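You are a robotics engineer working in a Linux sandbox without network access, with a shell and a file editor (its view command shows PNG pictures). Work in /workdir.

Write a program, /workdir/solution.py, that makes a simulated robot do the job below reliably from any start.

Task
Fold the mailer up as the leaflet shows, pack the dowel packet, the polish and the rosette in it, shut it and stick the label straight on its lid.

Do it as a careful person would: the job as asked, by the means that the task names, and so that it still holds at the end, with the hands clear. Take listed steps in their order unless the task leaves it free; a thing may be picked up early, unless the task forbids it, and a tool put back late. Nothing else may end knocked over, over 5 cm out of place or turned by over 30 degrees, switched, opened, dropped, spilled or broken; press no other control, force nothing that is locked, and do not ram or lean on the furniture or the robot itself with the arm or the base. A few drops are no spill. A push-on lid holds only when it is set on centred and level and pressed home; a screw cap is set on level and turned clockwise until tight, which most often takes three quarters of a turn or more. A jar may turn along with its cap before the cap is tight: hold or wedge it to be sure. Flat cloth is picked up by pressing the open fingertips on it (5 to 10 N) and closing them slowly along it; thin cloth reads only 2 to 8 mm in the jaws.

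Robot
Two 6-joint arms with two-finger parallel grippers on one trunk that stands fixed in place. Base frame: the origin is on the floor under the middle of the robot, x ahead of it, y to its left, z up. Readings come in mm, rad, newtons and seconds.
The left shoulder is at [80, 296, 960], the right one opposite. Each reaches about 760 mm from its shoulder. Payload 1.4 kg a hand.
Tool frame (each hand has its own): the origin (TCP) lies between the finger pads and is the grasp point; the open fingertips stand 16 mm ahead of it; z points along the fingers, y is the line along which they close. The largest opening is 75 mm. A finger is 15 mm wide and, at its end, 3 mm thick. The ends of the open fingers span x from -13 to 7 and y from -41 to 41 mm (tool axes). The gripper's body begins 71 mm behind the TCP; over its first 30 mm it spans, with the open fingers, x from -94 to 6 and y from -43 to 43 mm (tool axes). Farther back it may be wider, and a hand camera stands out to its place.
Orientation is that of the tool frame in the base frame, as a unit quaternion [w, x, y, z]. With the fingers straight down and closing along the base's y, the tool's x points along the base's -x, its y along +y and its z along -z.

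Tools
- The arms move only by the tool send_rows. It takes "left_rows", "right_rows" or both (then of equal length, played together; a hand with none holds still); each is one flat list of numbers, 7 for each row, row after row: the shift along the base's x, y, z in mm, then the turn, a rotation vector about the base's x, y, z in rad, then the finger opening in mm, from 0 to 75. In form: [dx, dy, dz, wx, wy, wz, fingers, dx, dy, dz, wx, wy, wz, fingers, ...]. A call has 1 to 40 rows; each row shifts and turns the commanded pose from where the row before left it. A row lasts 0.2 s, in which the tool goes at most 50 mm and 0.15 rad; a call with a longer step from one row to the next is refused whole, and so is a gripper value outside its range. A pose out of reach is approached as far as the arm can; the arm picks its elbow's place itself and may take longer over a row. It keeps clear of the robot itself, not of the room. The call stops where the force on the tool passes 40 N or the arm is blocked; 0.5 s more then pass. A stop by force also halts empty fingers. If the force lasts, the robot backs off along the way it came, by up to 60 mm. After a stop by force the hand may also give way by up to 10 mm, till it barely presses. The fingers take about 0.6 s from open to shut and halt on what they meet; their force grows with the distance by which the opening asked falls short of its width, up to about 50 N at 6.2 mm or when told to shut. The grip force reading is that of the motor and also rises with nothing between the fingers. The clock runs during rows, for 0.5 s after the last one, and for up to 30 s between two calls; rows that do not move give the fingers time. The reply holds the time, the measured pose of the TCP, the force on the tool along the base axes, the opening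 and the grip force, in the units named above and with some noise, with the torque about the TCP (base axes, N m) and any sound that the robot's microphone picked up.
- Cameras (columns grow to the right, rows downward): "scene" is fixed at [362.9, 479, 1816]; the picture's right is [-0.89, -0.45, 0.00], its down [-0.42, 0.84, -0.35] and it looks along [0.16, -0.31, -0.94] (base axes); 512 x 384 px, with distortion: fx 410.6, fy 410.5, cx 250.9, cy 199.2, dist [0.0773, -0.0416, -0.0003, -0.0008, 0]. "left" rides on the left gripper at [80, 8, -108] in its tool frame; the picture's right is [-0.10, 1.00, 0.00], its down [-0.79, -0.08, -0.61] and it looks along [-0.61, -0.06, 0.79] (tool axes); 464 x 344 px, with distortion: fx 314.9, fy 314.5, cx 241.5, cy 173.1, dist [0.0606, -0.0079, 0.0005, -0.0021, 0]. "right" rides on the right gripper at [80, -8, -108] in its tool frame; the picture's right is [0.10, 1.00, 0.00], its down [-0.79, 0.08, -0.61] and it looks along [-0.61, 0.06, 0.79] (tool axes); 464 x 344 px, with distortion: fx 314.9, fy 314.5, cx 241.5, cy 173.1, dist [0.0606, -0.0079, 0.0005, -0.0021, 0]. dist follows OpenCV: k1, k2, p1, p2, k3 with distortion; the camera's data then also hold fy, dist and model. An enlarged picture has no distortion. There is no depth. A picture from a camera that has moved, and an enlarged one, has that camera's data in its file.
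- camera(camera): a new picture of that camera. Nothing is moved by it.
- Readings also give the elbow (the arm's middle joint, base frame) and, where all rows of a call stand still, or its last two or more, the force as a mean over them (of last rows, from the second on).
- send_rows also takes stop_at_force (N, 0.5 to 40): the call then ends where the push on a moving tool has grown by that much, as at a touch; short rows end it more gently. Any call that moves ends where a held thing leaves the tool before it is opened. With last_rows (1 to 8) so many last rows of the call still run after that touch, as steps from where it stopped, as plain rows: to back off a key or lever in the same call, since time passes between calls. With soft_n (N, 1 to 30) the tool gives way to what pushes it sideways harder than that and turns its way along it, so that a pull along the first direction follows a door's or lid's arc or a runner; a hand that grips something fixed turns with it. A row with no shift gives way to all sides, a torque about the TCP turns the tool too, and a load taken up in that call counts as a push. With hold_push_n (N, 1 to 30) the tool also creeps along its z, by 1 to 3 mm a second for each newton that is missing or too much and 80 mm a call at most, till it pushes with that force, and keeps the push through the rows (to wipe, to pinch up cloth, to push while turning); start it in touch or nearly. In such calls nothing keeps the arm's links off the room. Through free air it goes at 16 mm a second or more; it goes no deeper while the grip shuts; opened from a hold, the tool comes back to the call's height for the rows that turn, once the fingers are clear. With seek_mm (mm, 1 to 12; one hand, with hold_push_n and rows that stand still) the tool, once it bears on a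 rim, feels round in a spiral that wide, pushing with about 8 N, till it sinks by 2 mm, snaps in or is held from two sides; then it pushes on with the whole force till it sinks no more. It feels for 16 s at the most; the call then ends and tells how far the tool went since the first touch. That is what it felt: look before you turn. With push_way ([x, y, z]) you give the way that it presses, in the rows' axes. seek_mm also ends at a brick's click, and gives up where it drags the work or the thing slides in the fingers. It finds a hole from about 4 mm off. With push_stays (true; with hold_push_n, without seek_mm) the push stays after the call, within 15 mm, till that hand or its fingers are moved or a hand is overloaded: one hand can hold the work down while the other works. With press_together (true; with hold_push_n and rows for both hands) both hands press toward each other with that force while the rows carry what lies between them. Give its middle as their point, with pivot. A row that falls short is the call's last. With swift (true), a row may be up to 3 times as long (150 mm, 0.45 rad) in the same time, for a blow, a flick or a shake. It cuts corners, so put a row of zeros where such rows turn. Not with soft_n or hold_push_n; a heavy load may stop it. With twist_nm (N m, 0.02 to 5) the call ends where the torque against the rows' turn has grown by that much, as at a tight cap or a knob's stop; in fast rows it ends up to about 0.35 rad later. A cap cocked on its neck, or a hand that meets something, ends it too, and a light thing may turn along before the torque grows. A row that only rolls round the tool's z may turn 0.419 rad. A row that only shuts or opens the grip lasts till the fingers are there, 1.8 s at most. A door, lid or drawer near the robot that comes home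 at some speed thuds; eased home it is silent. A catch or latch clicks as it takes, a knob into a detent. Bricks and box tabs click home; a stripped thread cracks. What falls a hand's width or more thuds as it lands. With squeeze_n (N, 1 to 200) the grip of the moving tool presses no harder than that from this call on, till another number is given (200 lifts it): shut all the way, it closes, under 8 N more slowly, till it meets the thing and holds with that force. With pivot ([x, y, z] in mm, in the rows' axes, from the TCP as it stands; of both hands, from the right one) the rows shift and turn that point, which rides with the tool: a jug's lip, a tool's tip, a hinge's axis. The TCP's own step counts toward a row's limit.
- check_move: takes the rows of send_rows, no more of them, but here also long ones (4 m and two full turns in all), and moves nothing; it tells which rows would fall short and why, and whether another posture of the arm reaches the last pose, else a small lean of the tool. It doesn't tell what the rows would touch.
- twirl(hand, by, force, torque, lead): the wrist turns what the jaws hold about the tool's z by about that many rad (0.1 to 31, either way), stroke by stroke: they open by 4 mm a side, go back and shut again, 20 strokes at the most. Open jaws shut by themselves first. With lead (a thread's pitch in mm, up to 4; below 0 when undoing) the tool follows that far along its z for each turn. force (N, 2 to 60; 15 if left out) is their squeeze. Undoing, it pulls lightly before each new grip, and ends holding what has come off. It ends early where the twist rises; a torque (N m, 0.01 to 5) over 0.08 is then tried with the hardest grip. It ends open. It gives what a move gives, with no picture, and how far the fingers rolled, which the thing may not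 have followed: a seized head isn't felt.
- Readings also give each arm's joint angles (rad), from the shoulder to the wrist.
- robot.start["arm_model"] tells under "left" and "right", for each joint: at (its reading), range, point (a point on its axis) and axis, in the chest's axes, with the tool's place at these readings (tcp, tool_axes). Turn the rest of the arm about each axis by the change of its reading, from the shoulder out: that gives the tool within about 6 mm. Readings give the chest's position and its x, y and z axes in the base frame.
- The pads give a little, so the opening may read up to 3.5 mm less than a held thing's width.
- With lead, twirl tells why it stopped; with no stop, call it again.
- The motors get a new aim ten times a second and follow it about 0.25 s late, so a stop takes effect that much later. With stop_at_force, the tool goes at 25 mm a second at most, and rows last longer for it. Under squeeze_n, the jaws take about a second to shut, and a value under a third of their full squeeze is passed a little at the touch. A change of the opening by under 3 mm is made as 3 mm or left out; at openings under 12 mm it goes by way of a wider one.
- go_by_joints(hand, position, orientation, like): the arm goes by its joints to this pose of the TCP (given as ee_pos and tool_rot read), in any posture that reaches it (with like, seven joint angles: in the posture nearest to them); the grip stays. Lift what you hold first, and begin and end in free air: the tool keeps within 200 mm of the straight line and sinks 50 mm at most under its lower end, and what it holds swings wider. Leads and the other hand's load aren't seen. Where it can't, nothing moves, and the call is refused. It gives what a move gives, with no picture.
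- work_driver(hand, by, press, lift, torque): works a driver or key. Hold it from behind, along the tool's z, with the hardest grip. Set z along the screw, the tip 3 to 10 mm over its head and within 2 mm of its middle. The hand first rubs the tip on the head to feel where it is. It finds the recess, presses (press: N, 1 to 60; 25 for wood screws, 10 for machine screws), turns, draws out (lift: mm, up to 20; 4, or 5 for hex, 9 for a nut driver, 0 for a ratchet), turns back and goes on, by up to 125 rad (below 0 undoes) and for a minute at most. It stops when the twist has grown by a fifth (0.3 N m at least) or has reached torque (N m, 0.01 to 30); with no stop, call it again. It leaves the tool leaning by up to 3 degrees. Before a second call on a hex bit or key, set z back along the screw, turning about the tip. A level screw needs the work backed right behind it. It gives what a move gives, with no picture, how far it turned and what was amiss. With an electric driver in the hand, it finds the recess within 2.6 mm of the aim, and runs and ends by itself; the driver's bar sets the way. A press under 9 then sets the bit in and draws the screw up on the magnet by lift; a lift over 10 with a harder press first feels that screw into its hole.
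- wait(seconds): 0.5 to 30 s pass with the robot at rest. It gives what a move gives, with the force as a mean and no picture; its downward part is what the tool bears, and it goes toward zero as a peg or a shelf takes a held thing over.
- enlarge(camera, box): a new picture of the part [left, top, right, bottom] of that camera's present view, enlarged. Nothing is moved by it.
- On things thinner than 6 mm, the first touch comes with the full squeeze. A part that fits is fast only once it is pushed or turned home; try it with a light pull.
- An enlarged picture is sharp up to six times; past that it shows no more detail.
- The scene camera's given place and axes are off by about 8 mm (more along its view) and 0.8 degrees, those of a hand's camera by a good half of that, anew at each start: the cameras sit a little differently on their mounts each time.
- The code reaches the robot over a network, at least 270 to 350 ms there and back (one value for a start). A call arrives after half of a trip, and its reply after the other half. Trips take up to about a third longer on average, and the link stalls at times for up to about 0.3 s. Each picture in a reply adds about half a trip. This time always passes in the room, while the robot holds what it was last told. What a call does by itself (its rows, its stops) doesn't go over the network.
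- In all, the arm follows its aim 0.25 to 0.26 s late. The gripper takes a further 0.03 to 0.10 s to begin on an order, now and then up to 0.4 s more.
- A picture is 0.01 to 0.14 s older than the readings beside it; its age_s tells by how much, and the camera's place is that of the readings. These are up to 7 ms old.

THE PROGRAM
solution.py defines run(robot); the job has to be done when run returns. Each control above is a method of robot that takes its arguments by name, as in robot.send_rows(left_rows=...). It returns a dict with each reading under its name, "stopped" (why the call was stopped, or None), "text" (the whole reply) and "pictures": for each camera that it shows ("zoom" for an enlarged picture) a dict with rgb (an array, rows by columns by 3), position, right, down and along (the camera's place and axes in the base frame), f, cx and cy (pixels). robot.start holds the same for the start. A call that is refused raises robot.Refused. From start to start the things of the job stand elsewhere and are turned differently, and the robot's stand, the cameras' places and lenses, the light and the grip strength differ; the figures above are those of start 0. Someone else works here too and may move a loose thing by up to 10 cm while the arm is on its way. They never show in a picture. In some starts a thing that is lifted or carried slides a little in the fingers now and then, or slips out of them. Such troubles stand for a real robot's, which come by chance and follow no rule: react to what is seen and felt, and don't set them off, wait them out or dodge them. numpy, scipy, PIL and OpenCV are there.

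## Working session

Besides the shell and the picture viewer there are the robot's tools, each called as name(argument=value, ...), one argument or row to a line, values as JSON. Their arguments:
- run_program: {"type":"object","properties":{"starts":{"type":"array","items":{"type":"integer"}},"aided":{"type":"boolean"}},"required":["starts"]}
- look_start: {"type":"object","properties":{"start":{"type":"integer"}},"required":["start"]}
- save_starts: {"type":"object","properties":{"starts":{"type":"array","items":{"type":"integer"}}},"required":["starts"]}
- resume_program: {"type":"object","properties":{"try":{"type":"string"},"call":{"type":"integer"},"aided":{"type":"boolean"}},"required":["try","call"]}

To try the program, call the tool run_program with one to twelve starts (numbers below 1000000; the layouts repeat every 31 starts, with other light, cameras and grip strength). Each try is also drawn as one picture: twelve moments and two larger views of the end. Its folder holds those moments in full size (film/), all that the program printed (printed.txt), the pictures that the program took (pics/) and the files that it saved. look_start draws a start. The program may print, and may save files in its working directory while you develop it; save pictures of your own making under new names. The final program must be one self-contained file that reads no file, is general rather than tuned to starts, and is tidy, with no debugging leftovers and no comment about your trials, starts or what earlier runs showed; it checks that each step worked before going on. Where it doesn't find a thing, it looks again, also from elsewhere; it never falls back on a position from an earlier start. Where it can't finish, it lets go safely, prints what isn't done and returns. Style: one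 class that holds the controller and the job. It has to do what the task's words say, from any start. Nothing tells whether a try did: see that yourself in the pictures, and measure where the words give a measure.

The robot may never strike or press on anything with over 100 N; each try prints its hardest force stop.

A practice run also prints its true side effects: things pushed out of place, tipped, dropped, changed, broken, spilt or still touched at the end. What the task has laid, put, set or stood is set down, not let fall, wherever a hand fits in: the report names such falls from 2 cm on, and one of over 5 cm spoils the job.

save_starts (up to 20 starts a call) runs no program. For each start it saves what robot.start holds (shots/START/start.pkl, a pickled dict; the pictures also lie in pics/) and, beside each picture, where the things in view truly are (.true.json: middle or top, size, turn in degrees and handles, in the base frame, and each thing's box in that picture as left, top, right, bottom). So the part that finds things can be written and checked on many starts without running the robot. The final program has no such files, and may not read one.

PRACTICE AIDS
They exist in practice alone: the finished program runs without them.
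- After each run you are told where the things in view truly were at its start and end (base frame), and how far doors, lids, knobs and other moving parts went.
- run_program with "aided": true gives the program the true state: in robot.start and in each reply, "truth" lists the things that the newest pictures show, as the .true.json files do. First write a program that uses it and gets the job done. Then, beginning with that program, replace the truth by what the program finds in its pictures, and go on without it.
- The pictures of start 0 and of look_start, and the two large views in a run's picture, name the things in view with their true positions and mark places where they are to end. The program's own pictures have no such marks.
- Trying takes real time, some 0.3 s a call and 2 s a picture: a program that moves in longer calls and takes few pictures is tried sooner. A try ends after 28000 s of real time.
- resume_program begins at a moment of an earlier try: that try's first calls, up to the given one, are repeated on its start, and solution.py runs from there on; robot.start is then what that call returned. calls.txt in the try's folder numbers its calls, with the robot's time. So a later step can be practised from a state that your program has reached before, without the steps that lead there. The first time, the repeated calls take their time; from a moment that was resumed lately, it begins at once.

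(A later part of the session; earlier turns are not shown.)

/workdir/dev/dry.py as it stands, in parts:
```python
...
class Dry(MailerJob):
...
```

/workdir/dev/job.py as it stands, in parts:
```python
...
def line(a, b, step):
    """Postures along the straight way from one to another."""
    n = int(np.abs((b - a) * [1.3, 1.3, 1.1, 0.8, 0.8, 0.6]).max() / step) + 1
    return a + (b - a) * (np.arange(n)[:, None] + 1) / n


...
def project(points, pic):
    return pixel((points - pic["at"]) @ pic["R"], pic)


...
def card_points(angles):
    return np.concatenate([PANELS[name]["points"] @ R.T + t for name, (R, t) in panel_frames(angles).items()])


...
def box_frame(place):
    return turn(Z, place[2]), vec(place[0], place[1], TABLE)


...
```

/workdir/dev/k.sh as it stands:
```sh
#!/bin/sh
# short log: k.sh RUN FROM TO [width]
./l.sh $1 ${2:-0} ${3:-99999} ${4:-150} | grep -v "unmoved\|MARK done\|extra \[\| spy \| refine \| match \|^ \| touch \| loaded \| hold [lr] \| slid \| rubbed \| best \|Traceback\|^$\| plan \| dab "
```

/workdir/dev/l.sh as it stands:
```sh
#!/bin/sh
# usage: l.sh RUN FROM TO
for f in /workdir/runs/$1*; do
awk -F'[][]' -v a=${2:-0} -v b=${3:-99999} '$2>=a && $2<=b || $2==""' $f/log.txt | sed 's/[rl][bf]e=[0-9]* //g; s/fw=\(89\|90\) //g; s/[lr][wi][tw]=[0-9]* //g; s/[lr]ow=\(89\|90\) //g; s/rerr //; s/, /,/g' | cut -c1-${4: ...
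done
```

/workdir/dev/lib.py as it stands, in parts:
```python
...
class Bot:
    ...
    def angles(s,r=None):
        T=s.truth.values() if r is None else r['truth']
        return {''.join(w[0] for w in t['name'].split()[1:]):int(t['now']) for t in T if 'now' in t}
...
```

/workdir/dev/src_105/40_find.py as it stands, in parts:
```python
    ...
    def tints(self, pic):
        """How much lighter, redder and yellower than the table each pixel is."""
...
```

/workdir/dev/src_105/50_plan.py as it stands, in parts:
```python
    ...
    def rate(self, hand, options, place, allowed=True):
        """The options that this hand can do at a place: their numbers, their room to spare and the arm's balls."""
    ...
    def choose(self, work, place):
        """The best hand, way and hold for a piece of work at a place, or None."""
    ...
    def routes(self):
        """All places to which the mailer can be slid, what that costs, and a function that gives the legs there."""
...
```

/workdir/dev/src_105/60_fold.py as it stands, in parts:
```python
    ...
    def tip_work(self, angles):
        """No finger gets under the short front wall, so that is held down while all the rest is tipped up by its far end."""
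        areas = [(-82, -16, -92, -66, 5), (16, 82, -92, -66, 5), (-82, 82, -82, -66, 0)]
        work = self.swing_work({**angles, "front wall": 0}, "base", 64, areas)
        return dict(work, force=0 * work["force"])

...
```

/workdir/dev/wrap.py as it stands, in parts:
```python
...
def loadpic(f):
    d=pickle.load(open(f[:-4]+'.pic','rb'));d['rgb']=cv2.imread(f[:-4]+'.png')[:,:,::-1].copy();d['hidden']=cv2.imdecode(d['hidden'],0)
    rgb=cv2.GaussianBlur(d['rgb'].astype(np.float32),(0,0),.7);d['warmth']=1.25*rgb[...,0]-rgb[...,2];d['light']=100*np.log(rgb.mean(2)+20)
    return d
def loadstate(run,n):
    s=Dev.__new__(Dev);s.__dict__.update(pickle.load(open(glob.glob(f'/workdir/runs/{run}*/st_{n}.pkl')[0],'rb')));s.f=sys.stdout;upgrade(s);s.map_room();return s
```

```bash
cd /workdir/dev; ./k.sh 105_start103 0 200 220 | tail -50; ls /workdir/runs/105_start103 | head -60
```

```text
[6] views left 400 80
[27] survey left 10 True
[30] views right 400 47
[52] survey right 9 True
[58] seen [398.4,281.8,-7.5]  | true  (([403.0,284.0,743.0],-7.0),([402.0,280.0,741.0],-7.0)) 0.5
[58] MARK STEP find the blank t 154.7 cpu 8 12:55
[58] fold lift the lid None
[59] target [383.4,251.8,345.0] 42.0 ('left',3,[383.0,252.0,-15.0],[-55.0,0.0,5.0])
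[74] seen [386.7,264.4,-12.8]  | true  (([391.0,266.0,743.0],-13.0),([391.0,262.0,742.0],-13.0)) 0.6
[74] MARK relocated t 250.1 cpu 59 13:01
[74] fold lift the lid 1.0
[93] up l tipM [16.1,143.0,130.4] err [-10.8,-22.4,-10.8] 5.6 F [1.1,1.3,-0.7] g 69.8
[103] up l tipM [25.2,155.3,129.1] err [-1.8,-10.2,-12.1] 2.6 F [2.6,4.7,0.2] g 70.2
[112] seen [386.5,263.7,-12.9] l=12 | true t=0 l=11 (([391.0,266.0,743.0],-13.0),([390.0,262.0,742.0],-13.0)) 3.5
[112] MARK lift the lid t 379.2 cpu 70 13:04
[112] fold tip up the blank None
[114] FAILURE there is no place at which the hands reach the mailer ['fold_tray','fold_once','relocate']
[115] seen [385.6,263.9,-12.8] l=15 | true t=0 l=11 (([391.0,266.0,743.0],-13.0),([390.0,262.0,742.0],-13.0)) 0.5
[115] fold tip up the blank None
[116] FAILURE there is no place at which the hands reach the mailer ['fold_tray','fold_once','relocate']
[117] seen [385.6,264.0,-12.8] l=16 | true t=0 l=11 (([391.0,266.0,743.0],-13.0),([390.0,262.0,742.0],-13.0)) 0.5
[117] fold tip up the blank None
[118] FAILURE there is no place at which the hands reach the mailer ['fold_tray','fold_once','relocate']
[119] seen [385.6,264.0,-12.8] l=16 | true t=0 l=11 (([391.0,266.0,743.0],-13.0),([390.0,262.0,742.0],-13.0)) 0.4
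[119] fold tip up the blank None
[120] FAILURE there is no place at which the hands reach the mailer ['fold_tray','fold_once','relocate']
[121] seen [385.6,264.0,-12.8] l=16 | true t=0 l=11 (([391.0,266.0,743.0],-13.0),([390.0,262.0,742.0],-13.0)) 0.5
[121] fold tip up the blank None
[122] FAILURE there is no place at which the hands reach the mailer ['fold_tray','fold_once','relocate']
[123] seen [385.6,264.0,-12.8] l=16 | true t=0 l=11 (([391.0,266.0,743.0],-13.0),([390.0,262.0,742.0],-13.0)) 0.4
[123] fold tip up the blank None
[124] FAILURE there is no place at which the hands reach the mailer ['fold_tray','fold_once','relocate']
job.Failure: there is no place at which the hands reach the mailer
calls.txt
film
film.png
log.txt
p0003s.pic
p0003s.png
p0004s.pic
p0004s.png
p0005s.pic
p0005s.png
p0006s.pic
p0006s.png
p0009l.pic
p0009l.png
p0011l.pic
p0011l.png
p0013l.pic
p0013l.png
p0015l.pic
p0015l.png
p0017l.pic
p0017l.png
p0019l.pic
p0019l.png
p0021l.pic
p0021l.png
p0023l.pic
p0023l.png
p0025l.pic
p0025l.png
p0027l.pic
p0027l.png
p0030s.pic
p0030s.png
p0033r.pic
p0033r.png
p0035r.pic
p0035r.png
p0037r.pic
p0037r.png
p0039r.pic
p0039r.png
p0041r.pic
p0041r.png
p0044r.pic
p0044r.png
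p0046r.pic
p0046r.png
p0048r.pic
p0048r.png
p0050r.pic
p0050r.png
p0052r.pic
p0052r.png
p0055s.pic
p0055s.png
p0056s.pic
p0056s.png
p0057s.pic
p0057s.png
```

View /workdir/runs/105_start103/film.png

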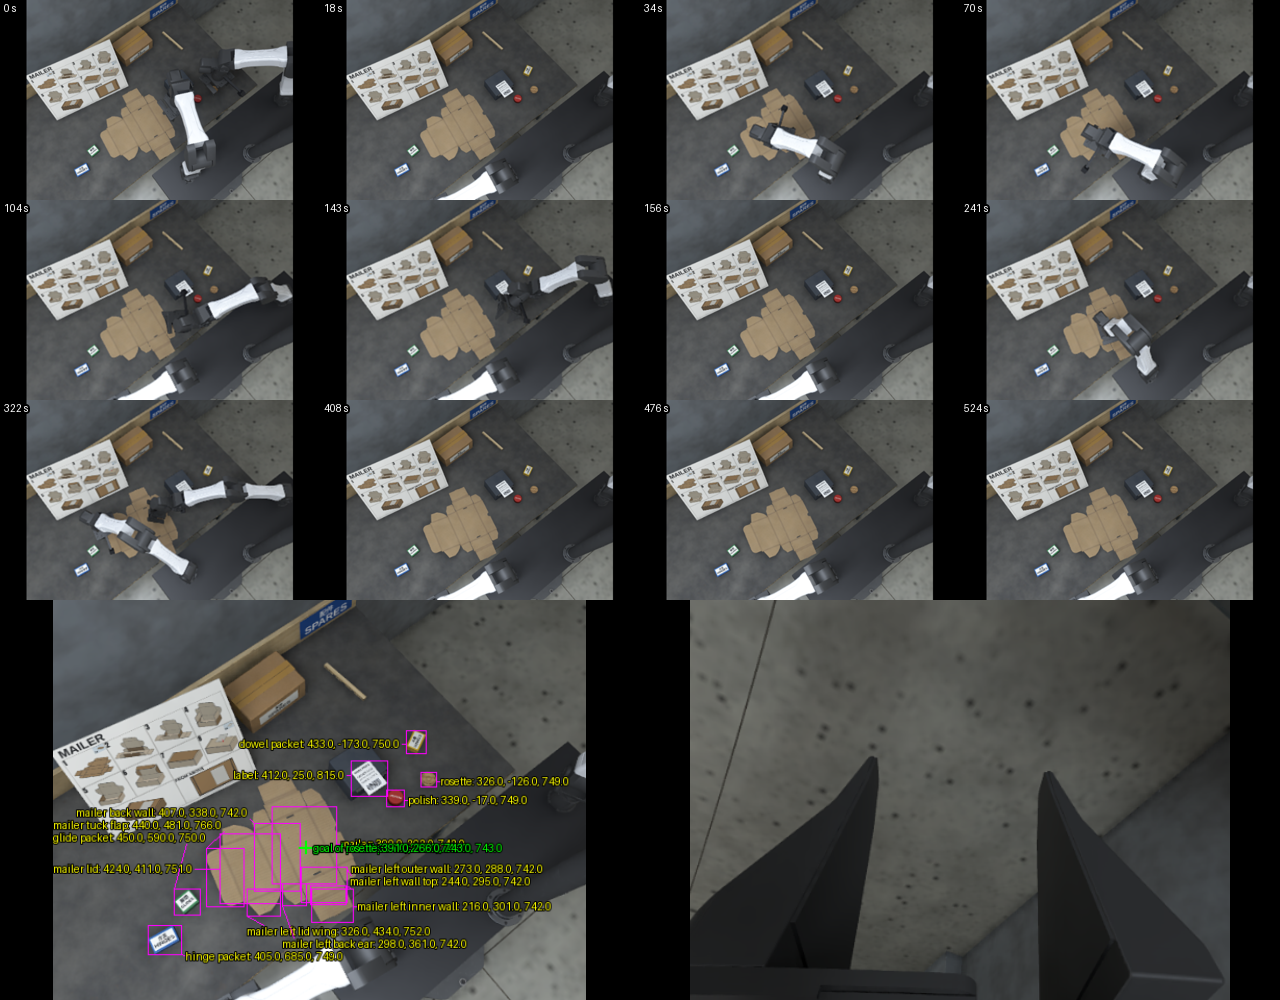

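```bash
cd /workdir/dev; for f in routes merit best_place handles; do sed -n "/def $f(/,/^    def /p" src/50_plan.py; done; sed -n '/def tip_work/,/^    def /p' src/60_fold.py; ./k.sh 104_start72 50 200 200 | grep "target\|fold \|MARK" | head -12
```

```text
    def routes(self):
        """All places to which the mailer can be slid, what that costs, and a function that gives the legs there."""
        axes = [self.place[i] + step * np.arange(np.floor((low - self.place[i]) / step), (high - self.place[i]) / step + 1)
                for i, (low, high, step) in enumerate([(self.edge - 20, 580, 15), (-130, 440, 15)])]
        axes.append(self.place[2] + 7.5 * np.arange(48))
        cells = np.stack(np.meshgrid(*axes, indexing="ij"), -1)
        shape, cells = cells.shape[:3], cells.reshape(-1, 3)
        start = np.abs(cells - self.place).sum(1).argmin()
        Ms, origins = Rotation.from_euler("z", cells[:, 2:], degrees=True).as_matrix(), cells * [1, 1, 0] + TABLE * Z

        card = card_points(self.angles)
        balance = Ms[:, 0] @ card.mean(0) + origins[:, 0] - self.edge
        clearance = np.minimum(balance - 20, 30)
        rim = np.concatenate([PANELS[name]["rim"] @ R.T + t for name, (R, t) in panel_frames(self.angles).items()])
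        for point in rim[np.unique(np.round(rim / 20), axis=0, return_index=True)[1]]:
            clearance = np.minimum(clearance, self.clearance(Ms @ point + origins, STAND[1 + (point[2] < 25)]) - 3)
        valid = np.flatnonzero(clearance >= min(10, clearance[start] - 2))

        def within_reach(hand, grip, some):
            tips, Rs = origins[some] + Ms[some] @ grip["tip"], Ms[some] @ grip["R"]
            q, slack = self.solve(hand, tips, Rs)
            slack = np.minimum(slack, self.solve(hand, tips - 45 * Rs[..., 2], Rs)[1])
            k = (slack > 0.13) & (tips[:, 0] > self.edge + 45) if grip["force"][2] else slack > 0.08
            balls, some = self.balls(hand, q[k], grip["opening"]), some[k]
            wrist = (balls[:, len(HAND):][:, :3] - origins[some, None]) @ Ms[some]
            return some[(self.gaps(balls, touch=TOUCH).min(1) > 5) & (tree.query(wrist, distance_upper_bound=52)[0] > 52).all(1)]

        tree, edges, grips = cKDTree(card_points(pushed_back(self.angles))), [], self.handles()
        modes = [(hand, grips[i]) for i in self.rng.permutation(len(grips)) for hand in sorted(SIDES.keys() - self.carried)]
        modes = sorted(modes, key=lambda mode: -len(within_reach(*mode, np.array([start]))))[:28]
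        if not modes:
            raise Failure("the mailer offers no hold by which to slide it")
        size, number = len(cells), np.arange(len(cells)).reshape(shape)
        for m, (hand, grip) in enumerate(modes, 1):
            here, push = within_reach(hand, grip, valid), grip["force"]
            usable, taking = np.isin(number.ravel(), here), 300 - 200 * push[2] + grip["tip"][2] / 2 + 60 * grip["R"][2, 2]
            edges += [(here, here + m * size, np.full(len(here), taking)), (here + m * size, here, np.ones(len(here)))]
            pushed = int(push[:2].any())
            for step in filter(any, product(*[range(-1 - pushed, 2 + pushed)] * 2, (-1, 0, 1))):
                there = np.roll(number, step, (0, 1, 2)).ravel()[here]
                shift = (cells[there] - cells[here]) * [1, 1, 0]
                ok = usable[there] & (np.abs(shift).max(1) < 31)
                if pushed:
                    # What is only pushed goes nearly straight ahead, and turns in a wide curve.
                    ok &= dot(shift, Ms[here] @ push) > np.maximum((0.92 + 0.04 * abs(step[2])) * np.hypot(*shift.T[:2]), 28 * abs(step[2]))
                weight = np.linalg.norm(np.multiply(step, (15, 15, 20 + 60 * pushed))) * (1 + (30 - clearance[there[ok]]) / 10)
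                edges.append((here[ok] + m * size, there[ok] + m * size, weight))
        a, b, weight = (np.concatenate(part) for part in zip(*edges))
        cost, previous = dijkstra(csr_matrix((weight, (a, b)), ((len(modes) + 1) * size,) * 2), indices=start,
                                  return_predecessors=True)
        k = np.flatnonzero(np.isfinite(cost[:size]) & (clearance > 14) & (balance > 50))

        def first_leg(i):
            nodes = [k[i]]
            if k[i] == start:
                return None
            while nodes[0] != start:
                nodes.insert(0, previous[nodes[0]])
            nodes = np.array(nodes[1:])
            end = np.flatnonzero(nodes < size)[0]
            path = cells[nodes[:end] % size]
            path[:, 2] = np.unwrap(path[:, 2], period=360)
            return *modes[nodes[0] // size - 1], path

        return cells[k], cost[k] + 15 * (30 - clearance[k]), first_leg

    def merit(self, works, place, least):
    def merit(self, works, place, least):
        """How well a place suits the first piece of work and those that follow, as long as that can come to enough."""
        total, weights = 0, [work["weight"] * (1 if n else 3) for n, work in enumerate(works)]
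        for n, work in enumerate(works):
            plan = total + 14 * sum(weights[n:]) > least and self.choose(work, place)
            worth = 10 + min(plan["score"], 8) / 2 + min(plan["score"], 0) if plan else -np.inf
            if n and worth < 1:
                break
            total += weights[n] * worth
        return total

    def best_place(self, works, places, costs):
    def best_place(self, works, places, costs):
        """The place that suits the first piece of work and as many of the next as can be, or None."""
        def reach(hand, options, allowed=True):
            few = np.flatnonzero(np.broadcast_to(allowed, len(options["tip"])))
            few = few[((np.arange(41 * (len(few) > 0)) + self.rng.random()) / 41 * len(few)).astype(int)]
            total, footing = 0, self.footing({key: options[key][few] for key in {"tip", "foot"} & set(options)}, Ms[going], origins[going])
            for n, firm in zip(few, footing.T > 8):
                tips = origins[going, None] + options["tip"][n, 1::3] @ Ms[going].swapaxes(1, 2)
                Rs = Ms[going, None] @ options["R"][n, 1::3]
                free = firm & (self.clearance(tips - 100 * Rs[..., 2]) > 50).all(1)
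                total += np.clip(free * self.solve(hand, tips, Rs)[1].min(1) - 0.05, 0, 0.2)
            return total

        pool = self.rng.permutation(len(places))[:2500]
        Ms = Rotation.from_euler("z", places[pool, 2:], degrees=True).as_matrix()
        origins, ease, going = places[pool] * [1, 1, 0] + TABLE * Z, -costs[pool] / 1500, np.ones(len(pool), bool)
        for work in works:
            best = np.zeros(len(pool))
            for hand, allowed in work["hands"].items():
                held = 2 * reach(OTHER[hand], work["holds"]) if work["holds"] else 2
                best[going] = np.maximum(best[going], np.minimum(reach(hand, work, allowed), held))
            going &= best > 0
            ease += work["weight"] * going * (2 + np.minimum(best, 2) / 2)
        tried, best, enough = [], (-np.inf, None), 9 * (2 * works[0]["weight"] + sum(work["weight"] for work in works))
        ranked, unranked = iter(pool[np.argsort(-ease)]), iter(pool)
        while len(tried) < (40 if best[0] > enough else 160):
            i = next(unranked if len(tried) > 30 and len(tried) % 3 else ranked, None)
            if i is None:
                break
            if tried and distance(np.array(tried), places[i]).min() < 30:
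                continue
            tried.append(places[i])
            total = self.merit(works, places[i], best[0] + costs[i] / 150) - costs[i] / 150
            for miss in ((7, 7, 4), (-7, 7, -4), (7, -7, -4), (-7, -7, 4)):
                total -= 5 * (total > best[0] and not self.choose(works[0], places[i] + miss))
            if total > best[0]:
                best = total, places[i]
        self.note("best", best[0], len(works), len(tried))
        return best[1]
    def handles(self):
        """Grips by which the mailer can be slid: a wall between the jaws, a finger in a slot or, once it is shut, a push."""
        angles, front = self.angles, self.angles["front wall"]
        if angles["lid"] + angles["back wall"] > 165:
            return [stop(22 * Z - push * (100.2, 58.6, 0), pusher(cross(push, Z), tilt, lean, flip), 60, force=push)
                    for push, (tilt, lean, flip) in
                    product((X, -X, Y, -Y), ((0, 0, 1), (25, 0, 1), (-25, 0, 1), (0, 40, 1), (0, 40, -1)))]
        tilts = [0] * int(front > 60) + [90 - front] * int(35 < front < 70)
        fronts = [stop(placed(angles, "front wall", vec(x, -95, CARD / 2)) + 8 * R[:, 2], R, CLAMP)
                  for tilt, flip, (x, lean) in product(tilts, (-1, 1), ((-30, 0), (30, 25), (-30, -25), (30, 45), (-30, -45)))
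                  for R in [pusher(Y, tilt, lean, flip)]]
        slope = sum(angles[name] for name in ("back wall", "lid", "tuck"))
        tucks = [stop(placed(angles, "tuck", vec(-lean / 2, 236, CARD / 2)), pusher(Y, slope - 90 + tilt, lean, flip), 48)
                 for tilt, lean, flip in product((0, 14, -14), (0, 30, -30, 55, -55), (-1, 1))
                 if 55 < slope < 135 and not any(locked(angles, side) for side in SIDES)]
        sides = [stop(vec(s * 89.7, y, z), pusher(X, 0, lean, flip), CLAMP) for (y, z, lean, flip), (side, s) in
                 product(((-14, 40, 40, -1), (-27, 40, 25, -1), (-12, 46, 25, 1), (0, 46, 30, 1)), SIDES.items())
                 if locked(angles, side)]
        slots = [stop((s * np.mean(SLOT[:2]) * X + flip * 31 * R[:, 1]) * [1, 1, 0] + sole(R, 60) * Z, R, 60, force=-(1.5 + way / 2) * Z)
                 for (way, tilt), flip, (side, s) in product(((-1, 9), (-1, 22), (1, 20)), (-1, 1), SIDES.items())
                 for R in [pusher(way * s * X, tilt, 0, flip)] if not locked(angles, side)]
        card = card_points(pushed_back(angles))
        raised = cKDTree(np.r_[card[card[:, 2] > 2 * CARD], [1e3 * Z]])
        return [grip for grip in fronts + sides + tucks + slots
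                if (raised.query(grip["tip"] + HAND[22:, :3] @ grip["R"].T)[0] > HAND[22:, 4] + 6).all()
                and finger_gap(raised, grip["tip"], grip["R"], grip["opening"]) > 5]

    def routes(self):
    def tip_work(self, angles):
        """No finger gets under the short front wall, so that is held down while all the rest is tipped up by its far end."""
        areas = [(-82, -16, -92, -66, 5), (16, 82, -92, -66, 5), (-82, 82, -82, -66, 0)]
        work = self.swing_work({**angles, "front wall": 0}, "base", 64, areas)
        return dict(work, force=0 * work["force"])

    def tug_work(self, angles):
[56] MARK STEP find the blank t 161.7 cpu 9 10:43
[56] fold lift the lid 5.2
[92] MARK lift the lid t 286.9 cpu 20 10:45
[92] fold tip up the blank 7.4
[119] MARK tip up the blank t 388.4 cpu 27 10:47
[119] fold pull up the back wall 0.2
[160] MARK pull up the back wall t 504.3 cpu 32 10:50
[160] fold raise the back wall None
[161] target [448.3,321.8,37.4] 42.0 ('left',7,[448.0,322.0,37.0],[-55.0,0.0,5.0])
[190] MARK relocated t 624.5 cpu 80 10:53
[190] fold raise the back wall 6.3
```

```bash
cd /workdir/dev; for s in 91 117 110 104 124 112 67 82 96 105 102; do echo "== $s"; grep -h "on lid\|STOPPED\|FAILURE\|lost" /workdir/runs/105_start$s/log.txt | cut -c1-150 | sed 's/, /,/g'; grep -h "seen" /workdir/runs/105_start$s/log.txt | tail -1 | sed 's/, /,/g' | cut -c1-330; done
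```

```text
== 91
[279] STOPPED stopped in row 6 (right hand): the arm was blocked; the commanded pose is now the measured one
[971] FAILURE the left hand missed its hold ['shut_once','fold_once','carry_out','take_hold']
[1209] on lid (array([24.04942053, 3.83769117,56.        ]),np.float64(-0.33506370745590175)) {'name': 'label','centre': [411.0,224.0,795.0],'s
[1233] on lid (array([24.10857732, 3.06989332,56.        ]),np.float64(0.003471672259024672)) {'name': 'label','centre': [411.0,224.0,794.0],'s
[1232] seen [426.3,252.2,-499.1] fw=90 bw=90 l=93 t=89 lfe=89 rfe=89 lbe=89 rbe=89 lw=89 rw=89 low=89 row=89 lwt=86 rwt=86 liw=92 riw=92 | true fw=89 rfe=89 row=89 rwt=89 bw=91 low=89 riw=89 lwt=86 liw=92 lw=88 rw=89 l=91 t=88 (([428.0,241.0,743.0],-139.0),([425.0,244.0,741.0],-139.0)) 4.5
== 117
[153] STOPPED stopped in row 9 (right hand): the arm was blocked (hand on something outside); the commanded pose is now the measured one
[201] STOPPED stopped in row 9 (right hand): the arm was blocked; the commanded pose is now the measured one
[205] STOPPED stopped in row 9 (right hand): the arm was blocked; the commanded pose is now the measured one
[452] STOPPED stopped in row 9 (right hand): the arm was blocked (hand on something outside); the commanded pose is now the measured one
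[557] STOPPED stopped in row 4 (left hand): the held thing left the tool; the commanded pose is now the measured one
[558] STOPPED stopped in row 9 (right hand): the arm was blocked (hand on something outside); the commanded pose is now the measured one
[973] on lid (array([24.28818276,-0.37243598,56.        ]),np.float64(0.2971208961298828)) {'name': 'label','centre': [453.0,108.0,794.0],'size
[994] on lid (array([24.31403387,-0.37833607,56.        ]),np.float64(0.32188073366197045)) {'name': 'label','centre': [453.0,108.0,794.0],'siz
[993] seen [463.9,130.1,253.8] fw=90 bw=90 l=90 t=89 lfe=89 rfe=89 lbe=89 rbe=89 lw=89 rw=89 low=89 row=89 lwt=86 rwt=86 liw=92 riw=92 | true  (([465.0,130.0,743.0],-106.0),([461.0,132.0,741.0],-106.0)) 1.0
== 110
[146] STOPPED stopped in row 9 (right hand): the arm was blocked (hand on something outside); the commanded pose is now the measured one
[150] STOPPED stopped in row 9 (right hand): the arm was blocked (hand on something outside); the commanded pose is now the measured one
[177] STOPPED stopped in row 9 (right hand): the arm was blocked (hand on something outside); the commanded pose is now the measured one
[208] STOPPED stopped in row 9 (right hand): the arm was blocked; the commanded pose is now the measured one
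[213] STOPPED stopped in row 9 (right hand): the arm was blocked; the commanded pose is now the measured one
[687] STOPPED stopped in row 9 (right hand): the arm was blocked (hand on something outside); the commanded pose is now the measured one
[710] STOPPED stopped in row 14 (left hand): the held thing left the tool; the commanded pose is now the measured one
[711] STOPPED stopped in row 5 (left hand): the held thing left the tool; the commanded pose is now the measured one
[722] STOPPED stopped in row 7 (left hand): the arm was blocked; the commanded pose is now the measured one
[1217] on lid (array([25.19961487, 0.43989435,56.        ]),np.float64(0.23725542367350272)) {'name': 'label','centre': [476.0,176.0,795.0],'si
[1237] on lid (array([25.20638863, 0.27761564,56.        ]),np.float64(0.22177670392375148)) {'name': 'label','centre': [476.0,176.0,794.0],'si
[1236] seen [488.8,197.8,-117.1] fw=90 bw=90 l=92 t=89 lfe=89 rfe=89 lbe=89 rbe=89 lw=89 rw=89 low=89 row=89 lwt=86 rwt=86 liw=92 riw=92 | true  (([492.0,197.0,743.0],-117.0),([488.0,199.0,741.0],-117.0)) 1.0
== 104
[301] STOPPED stopped in row 6 (right hand): the arm was blocked (hand on something outside); the commanded pose is now the measured one
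[722] STOPPED stopped in row 4 (left hand): the held thing left the tool; the commanded pose is now the measured one
[865] FAILURE the polish cannot be found ['pack']
[1001] FAILURE the left hand missed its hold ['shut_once','fold_once','carry_out','take_hold']
[1144] on lid (array([25.69417394,-1.07999546,56.        ]),np.float64(-0.4348137268628989)) {'name': 'label','centre': [424.0,91.0,794.0],'siz
[1163] on lid (array([25.76359589,-1.36988465,56.        ]),np.float64(0.2928464975743452)) {'name': 'label','centre': [424.0,91.0,794.0],'size
[1162] seen [421.6,109.6,-90.3] fw=90 bw=90 l=93 t=89 lfe=89 rfe=89 lbe=89 rbe=89 lw=89 rw=89 low=89 row=89 lwt=86 rwt=86 liw=92 riw=92 | true  (([430.0,117.0,743.0],-90.0),([426.0,117.0,741.0],-90.0)) 0.9
== 124
[111] STOPPED stopped in row 4 (right hand): the force on the tool passed its limit at 40 N (the readings are from after the stop); the commanded pose
[243] STOPPED stopped in row 5 (right hand): the arm was blocked (hand on something outside); the commanded pose is now the measured one
[245] STOPPED stopped in row 6 (right hand): the arm was blocked (hand on something outside); the commanded pose is now the measured one
[252] STOPPED stopped in row 5 (right hand): the arm was blocked (hand on something outside); the commanded pose is now the measured one
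[279] STOPPED stopped in row 5 (right hand): the arm was blocked (hand on something outside); the commanded pose is now the measured one
[282] STOPPED stopped in row 5 (right hand): the arm was blocked (hand on something outside); the commanded pose is now the measured one
[284] STOPPED stopped in row 6 (right hand): the arm was blocked (hand on something outside); the commanded pose is now the measured one
[286] STOPPED stopped in row 6 (right hand): the arm was blocked (hand on something outside); the commanded pose is now the measured one
[711] STOPPED stopped in row 3 (left hand): the held thing left the tool; the commanded pose is now the measured one
[866] STOPPED stopped in row 13 (left hand): the held thing left the tool; the commanded pose is now the measured one
[1153] on lid (array([25.04439768, 0.22844648,56.        ]),np.float64(0.061837243488810145)) {'name': 'label','centre': [433.0,-52.0,795.0],'s
[1172] on lid (array([24.97667317, 0.22681537,56.        ]),np.float64(-0.535872491696125)) {'name': 'label','centre': [433.0,-52.0,794.0],'siz
[1171] seen [410.7,-35.2,-411.6] fw=90 bw=90 l=91 t=89 lfe=89 rfe=89 lbe=89 rbe=89 lw=89 rw=89 low=89 row=89 lwt=86 rwt=86 liw=92 riw=92 | true  (([420.0,-30.0,743.0],-52.0),([417.0,-32.0,741.0],-52.0)) 0.4
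== 112
[252] STOPPED stopped in row 6 (right hand): the arm was blocked (hand on something outside); the commanded pose is now the measured one
[275] STOPPED stopped in row 5 (right hand): the arm was blocked (hand on something outside); the commanded pose is now the measured one
[277] STOPPED stopped in row 6 (right hand): the arm was blocked (hand on something outside); the commanded pose is now the measured one
[279] STOPPED stopped in row 7 (right hand): the arm was blocked (hand on something outside); the commanded pose is now the measured one
[1041] on lid (array([27.53217376,-0.64711928,56.        ]),np.float64(0.9884935975867961)) {'name': 'label','centre': [406.0,193.0,794.0],'siz
[1066] on lid (array([27.59716727,-0.63769207,56.        ]),np.float64(1.020432027165839)) {'name': 'label','centre': [406.0,193.0,794.0],'size
[1065] seen [411.1,214.2,-124.1] fw=90 bw=90 l=75 t=105 lfe=89 rfe=89 lbe=89 rbe=89 lw=89 rw=89 low=89 row=89 lwt=86 rwt=86 liw=92 riw=92 | true fw=89 low=89 liw=97 lwt=82 lw=88 l=91 t=88 (([425.0,213.0,743.0],-124.0),([422.0,216.0,741.0],-124.0)) 2.0
== 67
[638] STOPPED stopped in row 13 (right hand): the held thing left the tool; the commanded pose is now the measured one
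[714] STOPPED stopped in row 13 (left hand): the held thing left the tool; the commanded pose is now the measured one
[890] FAILURE the left hand missed its hold ['shut_once','fold_once','carry_out','take_hold']
[1077] on lid (array([24.2978325 ,-3.45917691,56.        ]),np.float64(-0.2576085001451247)) {'name': 'label','centre': [385.0,162.0,794.0],'si
[1096] on lid (array([24.24526632,-3.50294547,56.        ]),np.float64(-0.3007921315901285)) {'name': 'label','centre': [385.0,161.0,794.0],'si
[1095] seen [391.4,173.6,229.1] fw=90 bw=90 l=92 t=89 lfe=89 rfe=89 lbe=89 rbe=89 lw=89 rw=89 low=89 row=89 lwt=86 rwt=86 liw=92 riw=92 | true t=88 lwt=81 fw=89 (([407.0,175.0,743.0],-131.0),([404.0,177.0,741.0],-131.0)) 0.9
== 82
[99] STOPPED stopped in row 4 (right hand): the force on the tool passed its limit at 40 N (the readings are from after the stop); the commanded pose 
[630] STOPPED stopped in row 14 (left hand): the held thing left the tool; the commanded pose is now the measured one
[655] STOPPED stopped in row 7 (left hand): the arm was blocked; the commanded pose is now the measured one
[686] FAILURE the mailer has been moved ['fold_tray','fold_once','carry_out','refine','check_unmoved']
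[1074] on lid (array([23.96335608,-3.56346313,56.        ]),np.float64(-1.3592221543042484)) {'name': 'label','centre': [436.0,-101.0,794.0],'s
[1095] on lid (array([24.05795385,-3.74751736,56.        ]),np.float64(-1.437521646475389)) {'name': 'label','centre': [436.0,-101.0,794.0],'si
[1094] seen [430.7,-78.9,-74.5] fw=90 bw=90 l=92 t=89 lfe=89 rfe=89 lbe=89 rbe=89 lw=89 rw=89 low=89 row=89 lwt=86 rwt=86 liw=92 riw=92 | true rfe=89 fw=89 riw=92 row=89 rwt=86 bw=91 rw=88 low=89 lwt=79 liw=99 lw=98 l=91 t=88 (([436.0,-75.0,743.0],-74.0),([432.0,-76.0,741.0],-74.0)) 3.5
== 96
[164] STOPPED stopped in row 9 (right hand): the arm was blocked (hand on something outside); the commanded pose is now the measured one
[255] STOPPED stopped in row 6 (right hand): the arm was blocked; the commanded pose is now the measured one
[278] STOPPED stopped in row 6 (right hand): the arm was blocked; the commanded pose is now the measured one
[693] STOPPED stopped in row 13 (left hand): the held thing left the tool; the commanded pose is now the measured one
[770] STOPPED stopped in row 2 (right hand): the held thing left the tool; the commanded pose is now the measured one
[967] FAILURE the left hand missed its hold ['shut_once','fold_once','carry_out','take_hold']
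[1114] on lid (array([24.50336604,-0.57041913,56.        ]),np.float64(-0.3038978263662102)) {'name': 'label','centre': [343.0,107.0,794.0],'si
[1132] on lid (array([24.50537201,-0.70477466,56.        ]),np.float64(0.16795139458466224)) {'name': 'label','centre': [343.0,107.0,794.0],'si
[1131] seen [371.0,110.0,198.8] fw=90 bw=90 l=93 t=89 lfe=89 rfe=89 lbe=89 rbe=89 lw=89 rw=89 low=89 row=89 lwt=86 rwt=86 liw=92 riw=92 | true  (([368.0,110.0,743.0],-161.0),([366.0,113.0,741.0],-161.0)) 0.3
== 105
[584] STOPPED stopped in row 8 (right hand): the arm was blocked (hand on something outside); the commanded pose is now the measured one
[744] STOPPED stopped in row 13 (left hand): the held thing left the tool; the commanded pose is now the measured one
[745] STOPPED stopped in row 3 (left hand): the held thing left the tool; the commanded pose is now the measured one
[891] STOPPED stopped in row 12 (right hand): the held thing left the tool; the commanded pose is now the measured one
[1201] on lid (array([26.24251463, 0.35904724,56.        ]),np.float64(0.2745332747787188)) {'name': 'label','centre': [407.0,204.0,794.0],'siz
[1220] on lid (array([26.16237473, 0.30377204,56.        ]),np.float64(0.453550025327786)) {'name': 'label','centre': [407.0,204.0,794.0],'size
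[1219] seen [415.6,221.6,-114.0] fw=90 bw=90 l=92 t=89 lfe=89 rfe=89 lbe=89 rbe=89 lw=89 rw=89 low=89 row=89 lwt=86 rwt=86 liw=92 riw=92 | true fw=89 low=89 lwt=81 liw=98 l=91 t=88 lw=90 (([421.0,227.0,743.0],-114.0),([418.0,228.0,741.0],-114.0)) 0.8
== 102
[466] STOPPED stopped in row 9 (right hand): the arm was blocked (hand on something outside); the commanded pose is now the measured one
[637] STOPPED stopped in row 14 (left hand): the held thing left the tool; the commanded pose is now the measured one
[1072] on lid (array([2.55385011e+01,1.36692937e-02,5.60000000e+01]),np.float64(0.1350359384462081)) {'name': 'label','centre': [418.0,106.0,795
[1090] on lid (array([25.6575933 ,-0.08699471,56.        ]),np.float64(0.07805560446672644)) {'name': 'label','centre': [418.0,106.0,794.0],'si
[1089] seen [442.5,121.1,-126.2] fw=90 bw=90 l=92 t=89 lfe=89 rfe=89 lbe=89 rbe=89 lw=89 rw=89 low=89 row=89 lwt=86 rwt=86 liw=92 riw=92 | true  (([437.0,124.0,743.0],-126.0),([433.0,126.0,741.0],-126.0)) 0.4
```

```bash
cd /workdir/dev; cat > /tmp/a1.py <<'EOF'
from dry import *
import time
b=loadstate('105_start103',112);d=Dry(b,quiet=False)
print(b.edge,b.place,b.angles['lid'],len(b.clutter),b.label)
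t=time.time();places,costs,fl=d.routes();print(len(places),time.time()-t);print(places.min(0),places.max(0));print(np.unique(places[:,2].round()));print(places.round())
w=d.tip_work(d.angles);print(len(w['tip']),len(w['holds']['tip']))
img=np.zeros((900,1400,3),np.uint8)
P=lambda p:(int(700-p[1]+100),int(900-p[0]))
for p in b.clutter[::3]: cv2.circle(img,P(p),1,(0,0,255),-1)
for p in b.feeder: cv2.circle(img,P(p),1,(255,0,255),-1)
M,o=box_frame(b.place)
for p in card_points(b.angles)@M.T+o: cv2.circle(img,P(p),1,(0,200,255),-1)
cv2.line(img,P((b.edge,-600)),P((b.edge,800)),(255,255,255))
for p in places: cv2.circle(img,P(p),2,(0,255,0),-1)
cv2.imwrite('/workdir/pics/a.png',cv2.resize(img,None,fx=.7,fy=.7,interpolation=cv2.INTER_AREA))
EOF
./r.sh /tmp/a1.py; for f in map_room clearance; do sed -n "/def $f(/,/^    def /p" src/20_arm.py; done; sed -n "/def choose(/,/^    def /p;/def rate(/,/^    def /p" src/50_plan.py;  sed -n '/def swing_work/,/^    def /p' src/60_fold.py
```

```text
194.0 [386.46169965 263.65387546 -12.85404199] 12.30858956936098 36344 (array([408.44259644,  28.46968269, 815.        ]), np.float64(176.8201675415039))
882 1.5613937377929688
[266.46169965 203.65387546 -12.85404199] [506.46169965 413.65387546 339.64595801]
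[-13.  -5.   2.  10.  17.  25.  32.  40.  47.  55.  62.  70.  77.  85.
  92. 100. 107. 115. 122. 130. 137. 145. 152. 160. 167. 175. 182. 190.
 197. 205. 212. 220. 227. 235. 242. 250. 257. 265. 272. 280. 287. 295.
 302. 310. 317. 325. 332. 340.]
[[266. 279. 250.]
 [266. 309. 287.]
 [266. 324. 287.]
 ...
 [506. 339.  77.]
 [506. 339.  85.]
 [506. 339.  92.]]
120 1400
    def map_room(self, without=None):
        """Work out how far each place over the table is from all that stands on it, but for the mailer."""
        groups = [thing["points"] for name, thing in self.things.items() if name != without]
        index = np.round((np.concatenate([self.clutter, self.feeder, *groups]) - GRID[0, 0]) / (2 * CELL)).astype(int)
        free = np.ones((*GRID[::2, ::2].shape[:2], 64), bool)
        free[tuple(index[((index >= 0) & (index < free.shape)).all(1)].T)] = free[-1, -1, -1] = False
        self.room = 2 * CELL * distance_transform_edt(free).astype(np.float32) - 2

    def clearance(self, points, stand=STAND[0]):
    def clearance(self, points, stand=STAND[0]):
        """How far points are from the robot's stand and from the things on the table."""
        x, y, z = np.moveaxis(points, -1, 0)
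        plate = np.hypot(np.maximum(x - stand, 0), np.maximum(z - 865, 0))
        feet = np.hypot(np.maximum(np.hypot(x - 60, np.abs(y) - 300) - 76, 0), np.maximum(z - 985, 0))
        index = np.moveaxis(points - GRID[0, 0], -1, 0) / (2 * CELL)
        return np.min([plate, feet, map_coordinates(self.room, index, order=1, mode="nearest")], 0)

    def gaps(self, balls, card=None, place=None, other=None, touch=0.0):
    def rate(self, hand, options, place, allowed=True):
        """The options that this hand can do at a place: their numbers, their room to spare and the arm's balls."""
        M, origin = box_frame(place)
        q, slack = self.solve(hand, origin + options["tip"] @ M.T, M @ options["R"])
        footing = self.footing(options, M, origin)
        k = np.flatnonzero((slack.min(1) > 0.07) & (footing > 3) & allowed)
        balls, spare = self.balls(hand, q[k], options["opening"][k]), np.minimum(80 * slack[k].min(1), footing[k])
        for i, card in enumerate(options["cards"]):
            spare = np.minimum(spare, self.gaps(balls[:, i], card, place, touch=TOUCH).min(1))
        return k[spare > 3], spare[spare > 3], balls[spare > 3]

    def choose(self, work, place):
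    def choose(self, work, place):
        """The best hand, way and hold for a piece of work at a place, or None."""
        holds, best, (M, origin) = work["holds"], dict(score=-np.inf), box_frame(place)
        for hand, allowed in work["hands"].items():
            k, spare, balls = self.rate(hand, work, place, allowed)
            if len(k) and holds:
                j, free, others = self.rate(OTHER[hand], holds, place)
                if not len(j):
                    continue
                first = np.argsort(holds["cost"][j] - np.minimum(free, 15))[:300]
                j, free, others = j[first], free[first], others[first]
                q = self.solve(OTHER[hand], origin + holds["tip"][j, 0] @ M.T, M @ holds["R"][j, 0])[0]
                give, hardest = self.pressing(OTHER[hand], q)
            merits = np.minimum(spare, 15) - work["cost"][k]
            for i in np.argsort(-merits)[:12]:
                plan = dict(settings=work["settings"][k[i]], hand=hand, way=work["ways"][k[i]], score=merits[i])
                if merits[i] <= best["score"]:
                    break
                if not holds:
                    best = plan
                    continue
                path = balls[i, work["unheld"]:]
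                apart = np.minimum(gaps_between(others[:, 0], path).min(1) - 6, free)
                pressed = holds["pressed"][j]
                press = pressed * needed_press(holds["tip"][j, 0], holds["opening"][j, 0], work["tip"][k[i]], work["force"][k[i]])
                force = pressed * np.minimum(np.clip(1.7 * press, 15, 22), hardest)
                scores = merits[i] + np.minimum(apart, 15) - 15 - holds["cost"][j] - np.maximum(press - 0.55 * force, 0)
                scores[(apart < 3) | (press > 1.1 * force)] = -np.inf
                for n in np.argsort(-scores)[:8]:
                    if scores[n] <= best["score"]:
                        break
                    hold = [stop(tip, holds["R"][j[n], 0], holds["opening"][j[n], 0]) for tip in holds["tip"][j[n]]]
                    # The robot keeps the arms clear of itself as they are commanded, not as they stand.
                    sunk = self.balls(OTHER[hand], q[n] + force[n] * give[n], 0.0)
                    if np.minimum(self.clearance(sunk) - RADII, gaps_between(sunk, path))[22:UPPER_ARM].min() > 0:
                        best = dict(plan, hold=hold, press=force[n], score=scores[n])
        return best if "way" in best else None

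    def pressing(self, hand, q):
    def swing_work(self, angles, name, top, areas=None):
        areas = areas or self.side_areas(angles) + ([] if top > 130 else self.base_area())
        offsets = (-75, -30, 30, 75) if name == "front wall" else (-64, -30, 30, 64)
        choices = [(abs(lean) / 10 + abs(tilts[0] - 45) / 5, across, tilts, lean, flip) for across, tilts, lean, flip in
                   product(offsets, ((45, 45), (45, 20), (35, 0)), (-35, -15, 0, 15, 35), (1, -1))]
        return self.lay_out(angles, [name], partial(self.swing_way, angles, name, top), choices, self.presses(areas))

    def tip_work(self, angles):
```

View /workdir/pics/a.png

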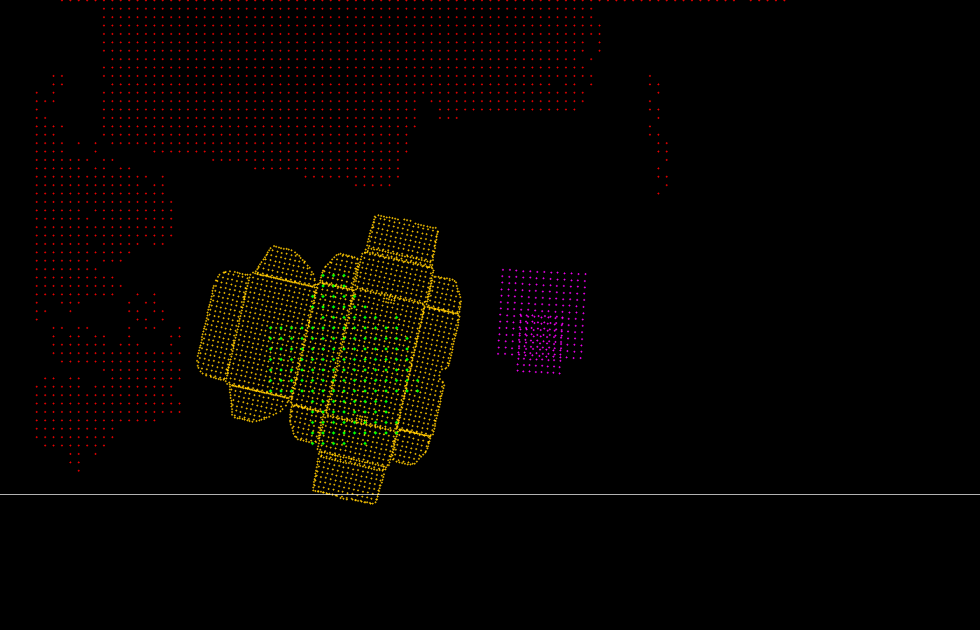

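```bash
cd /workdir/dev; cat > /tmp/a2.py <<'EOF'
from dry import *
import time
b=loadstate('105_start103',112);d=Dry(b,quiet=False)
c=loadstate('104_start72',92);print('72:',c.place,c.edge,c.angles['lid'],c.label);e=Dry(c)
w=d.tip_work(d.angles)
print('72 choose',(p:=e.choose(e.tip_work(e.angles),e.place)) and (p['score'],p['hand'],p['settings'],p['hold'][0]['tip']))
print('103 at 72 place',(p:=d.choose(w,c.place)) and p['score'])
places,costs,fl=d.routes()
t=time.time();ok=[];cnt=Counter()
for pl in places[::2]:
    for h in SIDES:
        k=d.rate(h,w,pl)[0];j=d.rate(OTHER[h],w['holds'],pl)[0] if len(k) else []
        cnt[h,len(k)>0,len(j)>0]+=1
    p=d.choose(w,pl)
    if p: ok.append((pl.round().tolist(),round(p['score'],1),p['hand']))
print(cnt,time.time()-t);print(ok)
EOF
./r.sh /tmp/a2.py; sed -n '/def find_clutter/,/^    def /p' src/40_find.py; sed -n '/def swing_way/,/^    def /p' src/60_fold.py; sed -n '/def presses/,/^    def /p' src/50_plan.py
```

```text
72: [401.97422849 273.43974708  -7.95903251] 194.0 11.21040320054923 (array([411.28912354,  18.31653404, 815.        ]), np.float64(176.8201675415039))
72 choose (np.float64(7.3710104281272955), 'left', (5.5, -64, (35, 0), 35, -1), array([ 18.35430853, -74.07280852,   6.70268169]))
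103 at 72 place None
Counter({('right', False, False): 441, ('left', False, False): 440, ('left', True, False): 1}) 6.7816455364227295
[]
    def find_clutter(self, pic):
        """Points over all else that stands on the table; what is large may be as tall as its outline allows."""
        light, red, yellow = self.tints(pic)
        known = self.card_mask(pic) | pic["hidden"]
        for points in [thing["points"] for thing in self.things.values()] + [self.feeder] * (len(self.feeder) > 0):
            known |= cv2.dilate(filled(known.shape, hull(project(points, pic))).astype(np.uint8), disc(3))
        mask = (((np.hypot(red, yellow) > 0.15) | (light > 0.5)) & (known == 0)).astype(np.uint8)
        mask = cv2.morphologyEx(cv2.morphologyEx(mask, cv2.MORPH_CLOSE, disc(2)), cv2.MORPH_OPEN, disc(1))
        view = (sample(mask, project(GRID, pic)) > 0) & (GRID[..., 0] > self.edge + 12) & (GRID[..., 1] > self.end + 12)
        points = [np.zeros((0, 3))]
        for contour in blobs(view):
            column = GRID[::3, ::3][cv2.dilate(filled(view.shape, contour).astype(np.uint8), disc(1))[::3, ::3] > 0]
            points += [column + 10 * Z, column + 25 * Z]
            for z in range(40, 400, 15) if len(column) > 80 else ():
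                column = column[sample(cv2.dilate(mask, disc(3)), project(column + z * Z, pic), 1) > 0]
                points.append(column + z * Z)
        self.clutter = np.concatenate(points)
        self.map_room()

    def note_label(self, found):
    def swing_way(self, angles, name, top, across, tilts, lean, flip):
        """The shut fingers go under the end of a raised row of panels and push it round its first crease."""
        panel, way, (last, length, *_) = PANELS[name], [], ROWS[name]
        for angle, reach, rest in self.swing_marks(name, angles.get(name, 0), top):
            point = (panel["hinge"] + across * panel["axis"] + reach * panel["out"]) * [1, 1, 0]
            chain = [n for n in PANELS[last]["chain"]
                     if name in PANELS[n]["chain"] and (point - PANELS[n]["hinge"]) @ panel["out"] > 0]
            R = pusher(-panel["out"], np.interp(angle, (45, 130), tilts), lean, flip)
            push = spring(name, rest, angle) / (reach + 3)
            folds = {**bowed(angles, chain[:-1], point, push), name: angle, **({"front wall": angle} if name == "base" else {})}
            tip, normal = touching({**angles, **folds}, chain[0], point, R, 0)
            tip[2] = max(tip[2], 1.5 + sole(R))
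            way.append(stop(tip, R, 0, folds, push * normal))
        first, rest = way[0], angles.get(name, 0)
        outside = first["tip"] + np.interp(rest, (15, 60), (max(26, length / 10), 14)) * panel["out"] + 14 * max(-cos(rest), 0) * Z
        outside[2] = max(outside[2] - 10 * (length > 150), 1.5 + sole(first["R"]))
        return [stop(outside + 45 * Z + 8 * panel["out"], first["R"]), stop(outside, first["R"])] + way

    def swing_work(self, angles, name, top, areas=None):
    def presses(areas, height=CARD, count=12000):
        """Ways to press on one of some areas, each given by its x and y limits and its drawback; and their level."""
        rng = np.random.default_rng(1)
        opening = rng.choice((0.0, 36.0, 62.0), count)
        angles = rng.uniform((0, -58, -180), (360, 58, 180), (count, 3))
        angles[opening > 0, 2] = 0
        Rs = Rotation.from_euler("ZYZ", angles, degrees=True).as_matrix() @ DOWN
        area, half = np.array(areas, float)[rng.integers(len(areas), size=count)], np.abs(Rs[:, :2, 1].T * opening / 2).T
        low, high = np.sort(area[:, :4].reshape(-1, 2, 2)).transpose(2, 0, 1) + [half, -half]
        tips = np.c_[low + rng.random((count, 2)) * (high - low), height + sole(Rs)]
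        holds = dict(tip=np.stack([tips, tips + 10 * Z - 35 * Rs[..., 2]], 1), R=np.stack([Rs, Rs], 1),
                     opening=np.c_[opening, opening], cost=np.abs(angles[:, 1]) / 15 + area[:, 4] + 2 * (opening == 0),
                     pressed=np.ones(count))
        return {key: value[(high >= low).all(1)] for key, value in holds.items()}, height + 6

    @staticmethod
    def clamps(sides=(), front=False, lid=None):
```

```bash
cd /workdir/dev; sed -n '/def tints/,/^    def /p' src/40_find.py; cat > /tmp/a3.py <<'EOF'
from dry import *
b=loadstate('105_start103',112)
fs=sorted(glob.glob('/workdir/runs/105_start103/p011[3-9]s.png'));print(fs)
pic=loadpic(fs[0]);light,red,yellow=b.tints(pic);col=np.hypot(red,yellow)
g=lambda a,s:cv2.cvtColor(np.clip(a*s,0,255).astype(np.uint8),cv2.COLOR_GRAY2BGR)
m=np.zeros_like(pic['rgb']);m[col>.15]=(0,0,255);m[light>.5]+=np.uint8((0,255,0))
cv2.imwrite('/workdir/pics/a.png',np.vstack([np.hstack([pic['rgb'][:,:,::-1],m]),np.hstack([g(col,800),g(light+.5,160)])]))
print(np.unique(b.clutter[:,2].round(),return_counts=True))
for p in [(350,600),(330,700),(560,700),(450,780),(400,-60),(600,100)]:
    u=project(vec(*p,740),pic).round().astype(int);print(p,u,[round(float(a[u[1],u[0]]),2) for a in (light,red,yellow)])
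EOF
./r.sh /tmp/a3.py
```

```text
    def tints(self, pic):
        """How much lighter, redder and yellower than the table each pixel is."""
        tone = np.log(cv2.GaussianBlur(pic["rgb"].astype(np.float32), (0, 0), 0.7) + 12)
        zone = GRID[::4, ::4]
        zone = zone[(np.abs(zone[..., 0] - max(self.edge, 330) - 170) < 160) & (np.abs(zone[..., 1] - 100) < 500)]
        uv, sights = project(zone, pic), unit(zone - pic["at"])
        covered = pic["hidden"] if self.place is None else pic["hidden"] | self.card_mask(pic)
        u, v = uv[(sample(covered, uv, 1) == 0) & (sights @ pic["R"][:, 2] > 0.3) & (sights[:, 2] < -0.3)].astype(int).T
        tones = tone[v, u] if len(u) > 20 else tone[covered == covered.min()]
        r, g, b = np.moveaxis(tone - np.median(tones[tones.mean(1) <= np.percentile(tones.mean(1), 60)], 0), -1, 0)
        return (r + g + b) / 3, r - g, g - b

    def find_blank(self, pic, angles, yaws=range(-180, 180, 4)):
['/workdir/runs/105_start103/p0114s.png', '/workdir/runs/105_start103/p0115s.png', '/workdir/runs/105_start103/p0116s.png', '/workdir/runs/105_start103/p0117s.png', '/workdir/runs/105_start103/p0118s.png', '/workdir/runs/105_start103/p0119s.png']
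(array([ 750.,  765.,  780.,  795.,  810.,  825.,  840.,  855.,  870.,
        885.,  900.,  915.,  930.,  945.,  960.,  975.,  990., 1005.,
       1020., 1035., 1050., 1065., 1080., 1095., 1110., 1125.],
      dtype=float32), array([2175, 2175, 1981, 1927, 1866, 1794, 1720, 1639, 1587, 1542, 1482,
       1422, 1368, 1309, 1272, 1224, 1178, 1127, 1080, 1043, 1008,  962,
        918,  876,  846,  823]))
(350, 600) [147 322] [0.63, 0.01, 0.0]
(330, 700) [118 353] [0.49, -0.0, -0.02]
(560, 700) [ 71 282] [0.56, 0.01, -0.01]
(450, 780) [ 66 335] [0.58, -0.01, -0.01]
(400, -60) [326 165] [-0.09, 0.01, 0.01]
(600, 100) [240 146] [0.21, -0.0, -0.0]
```

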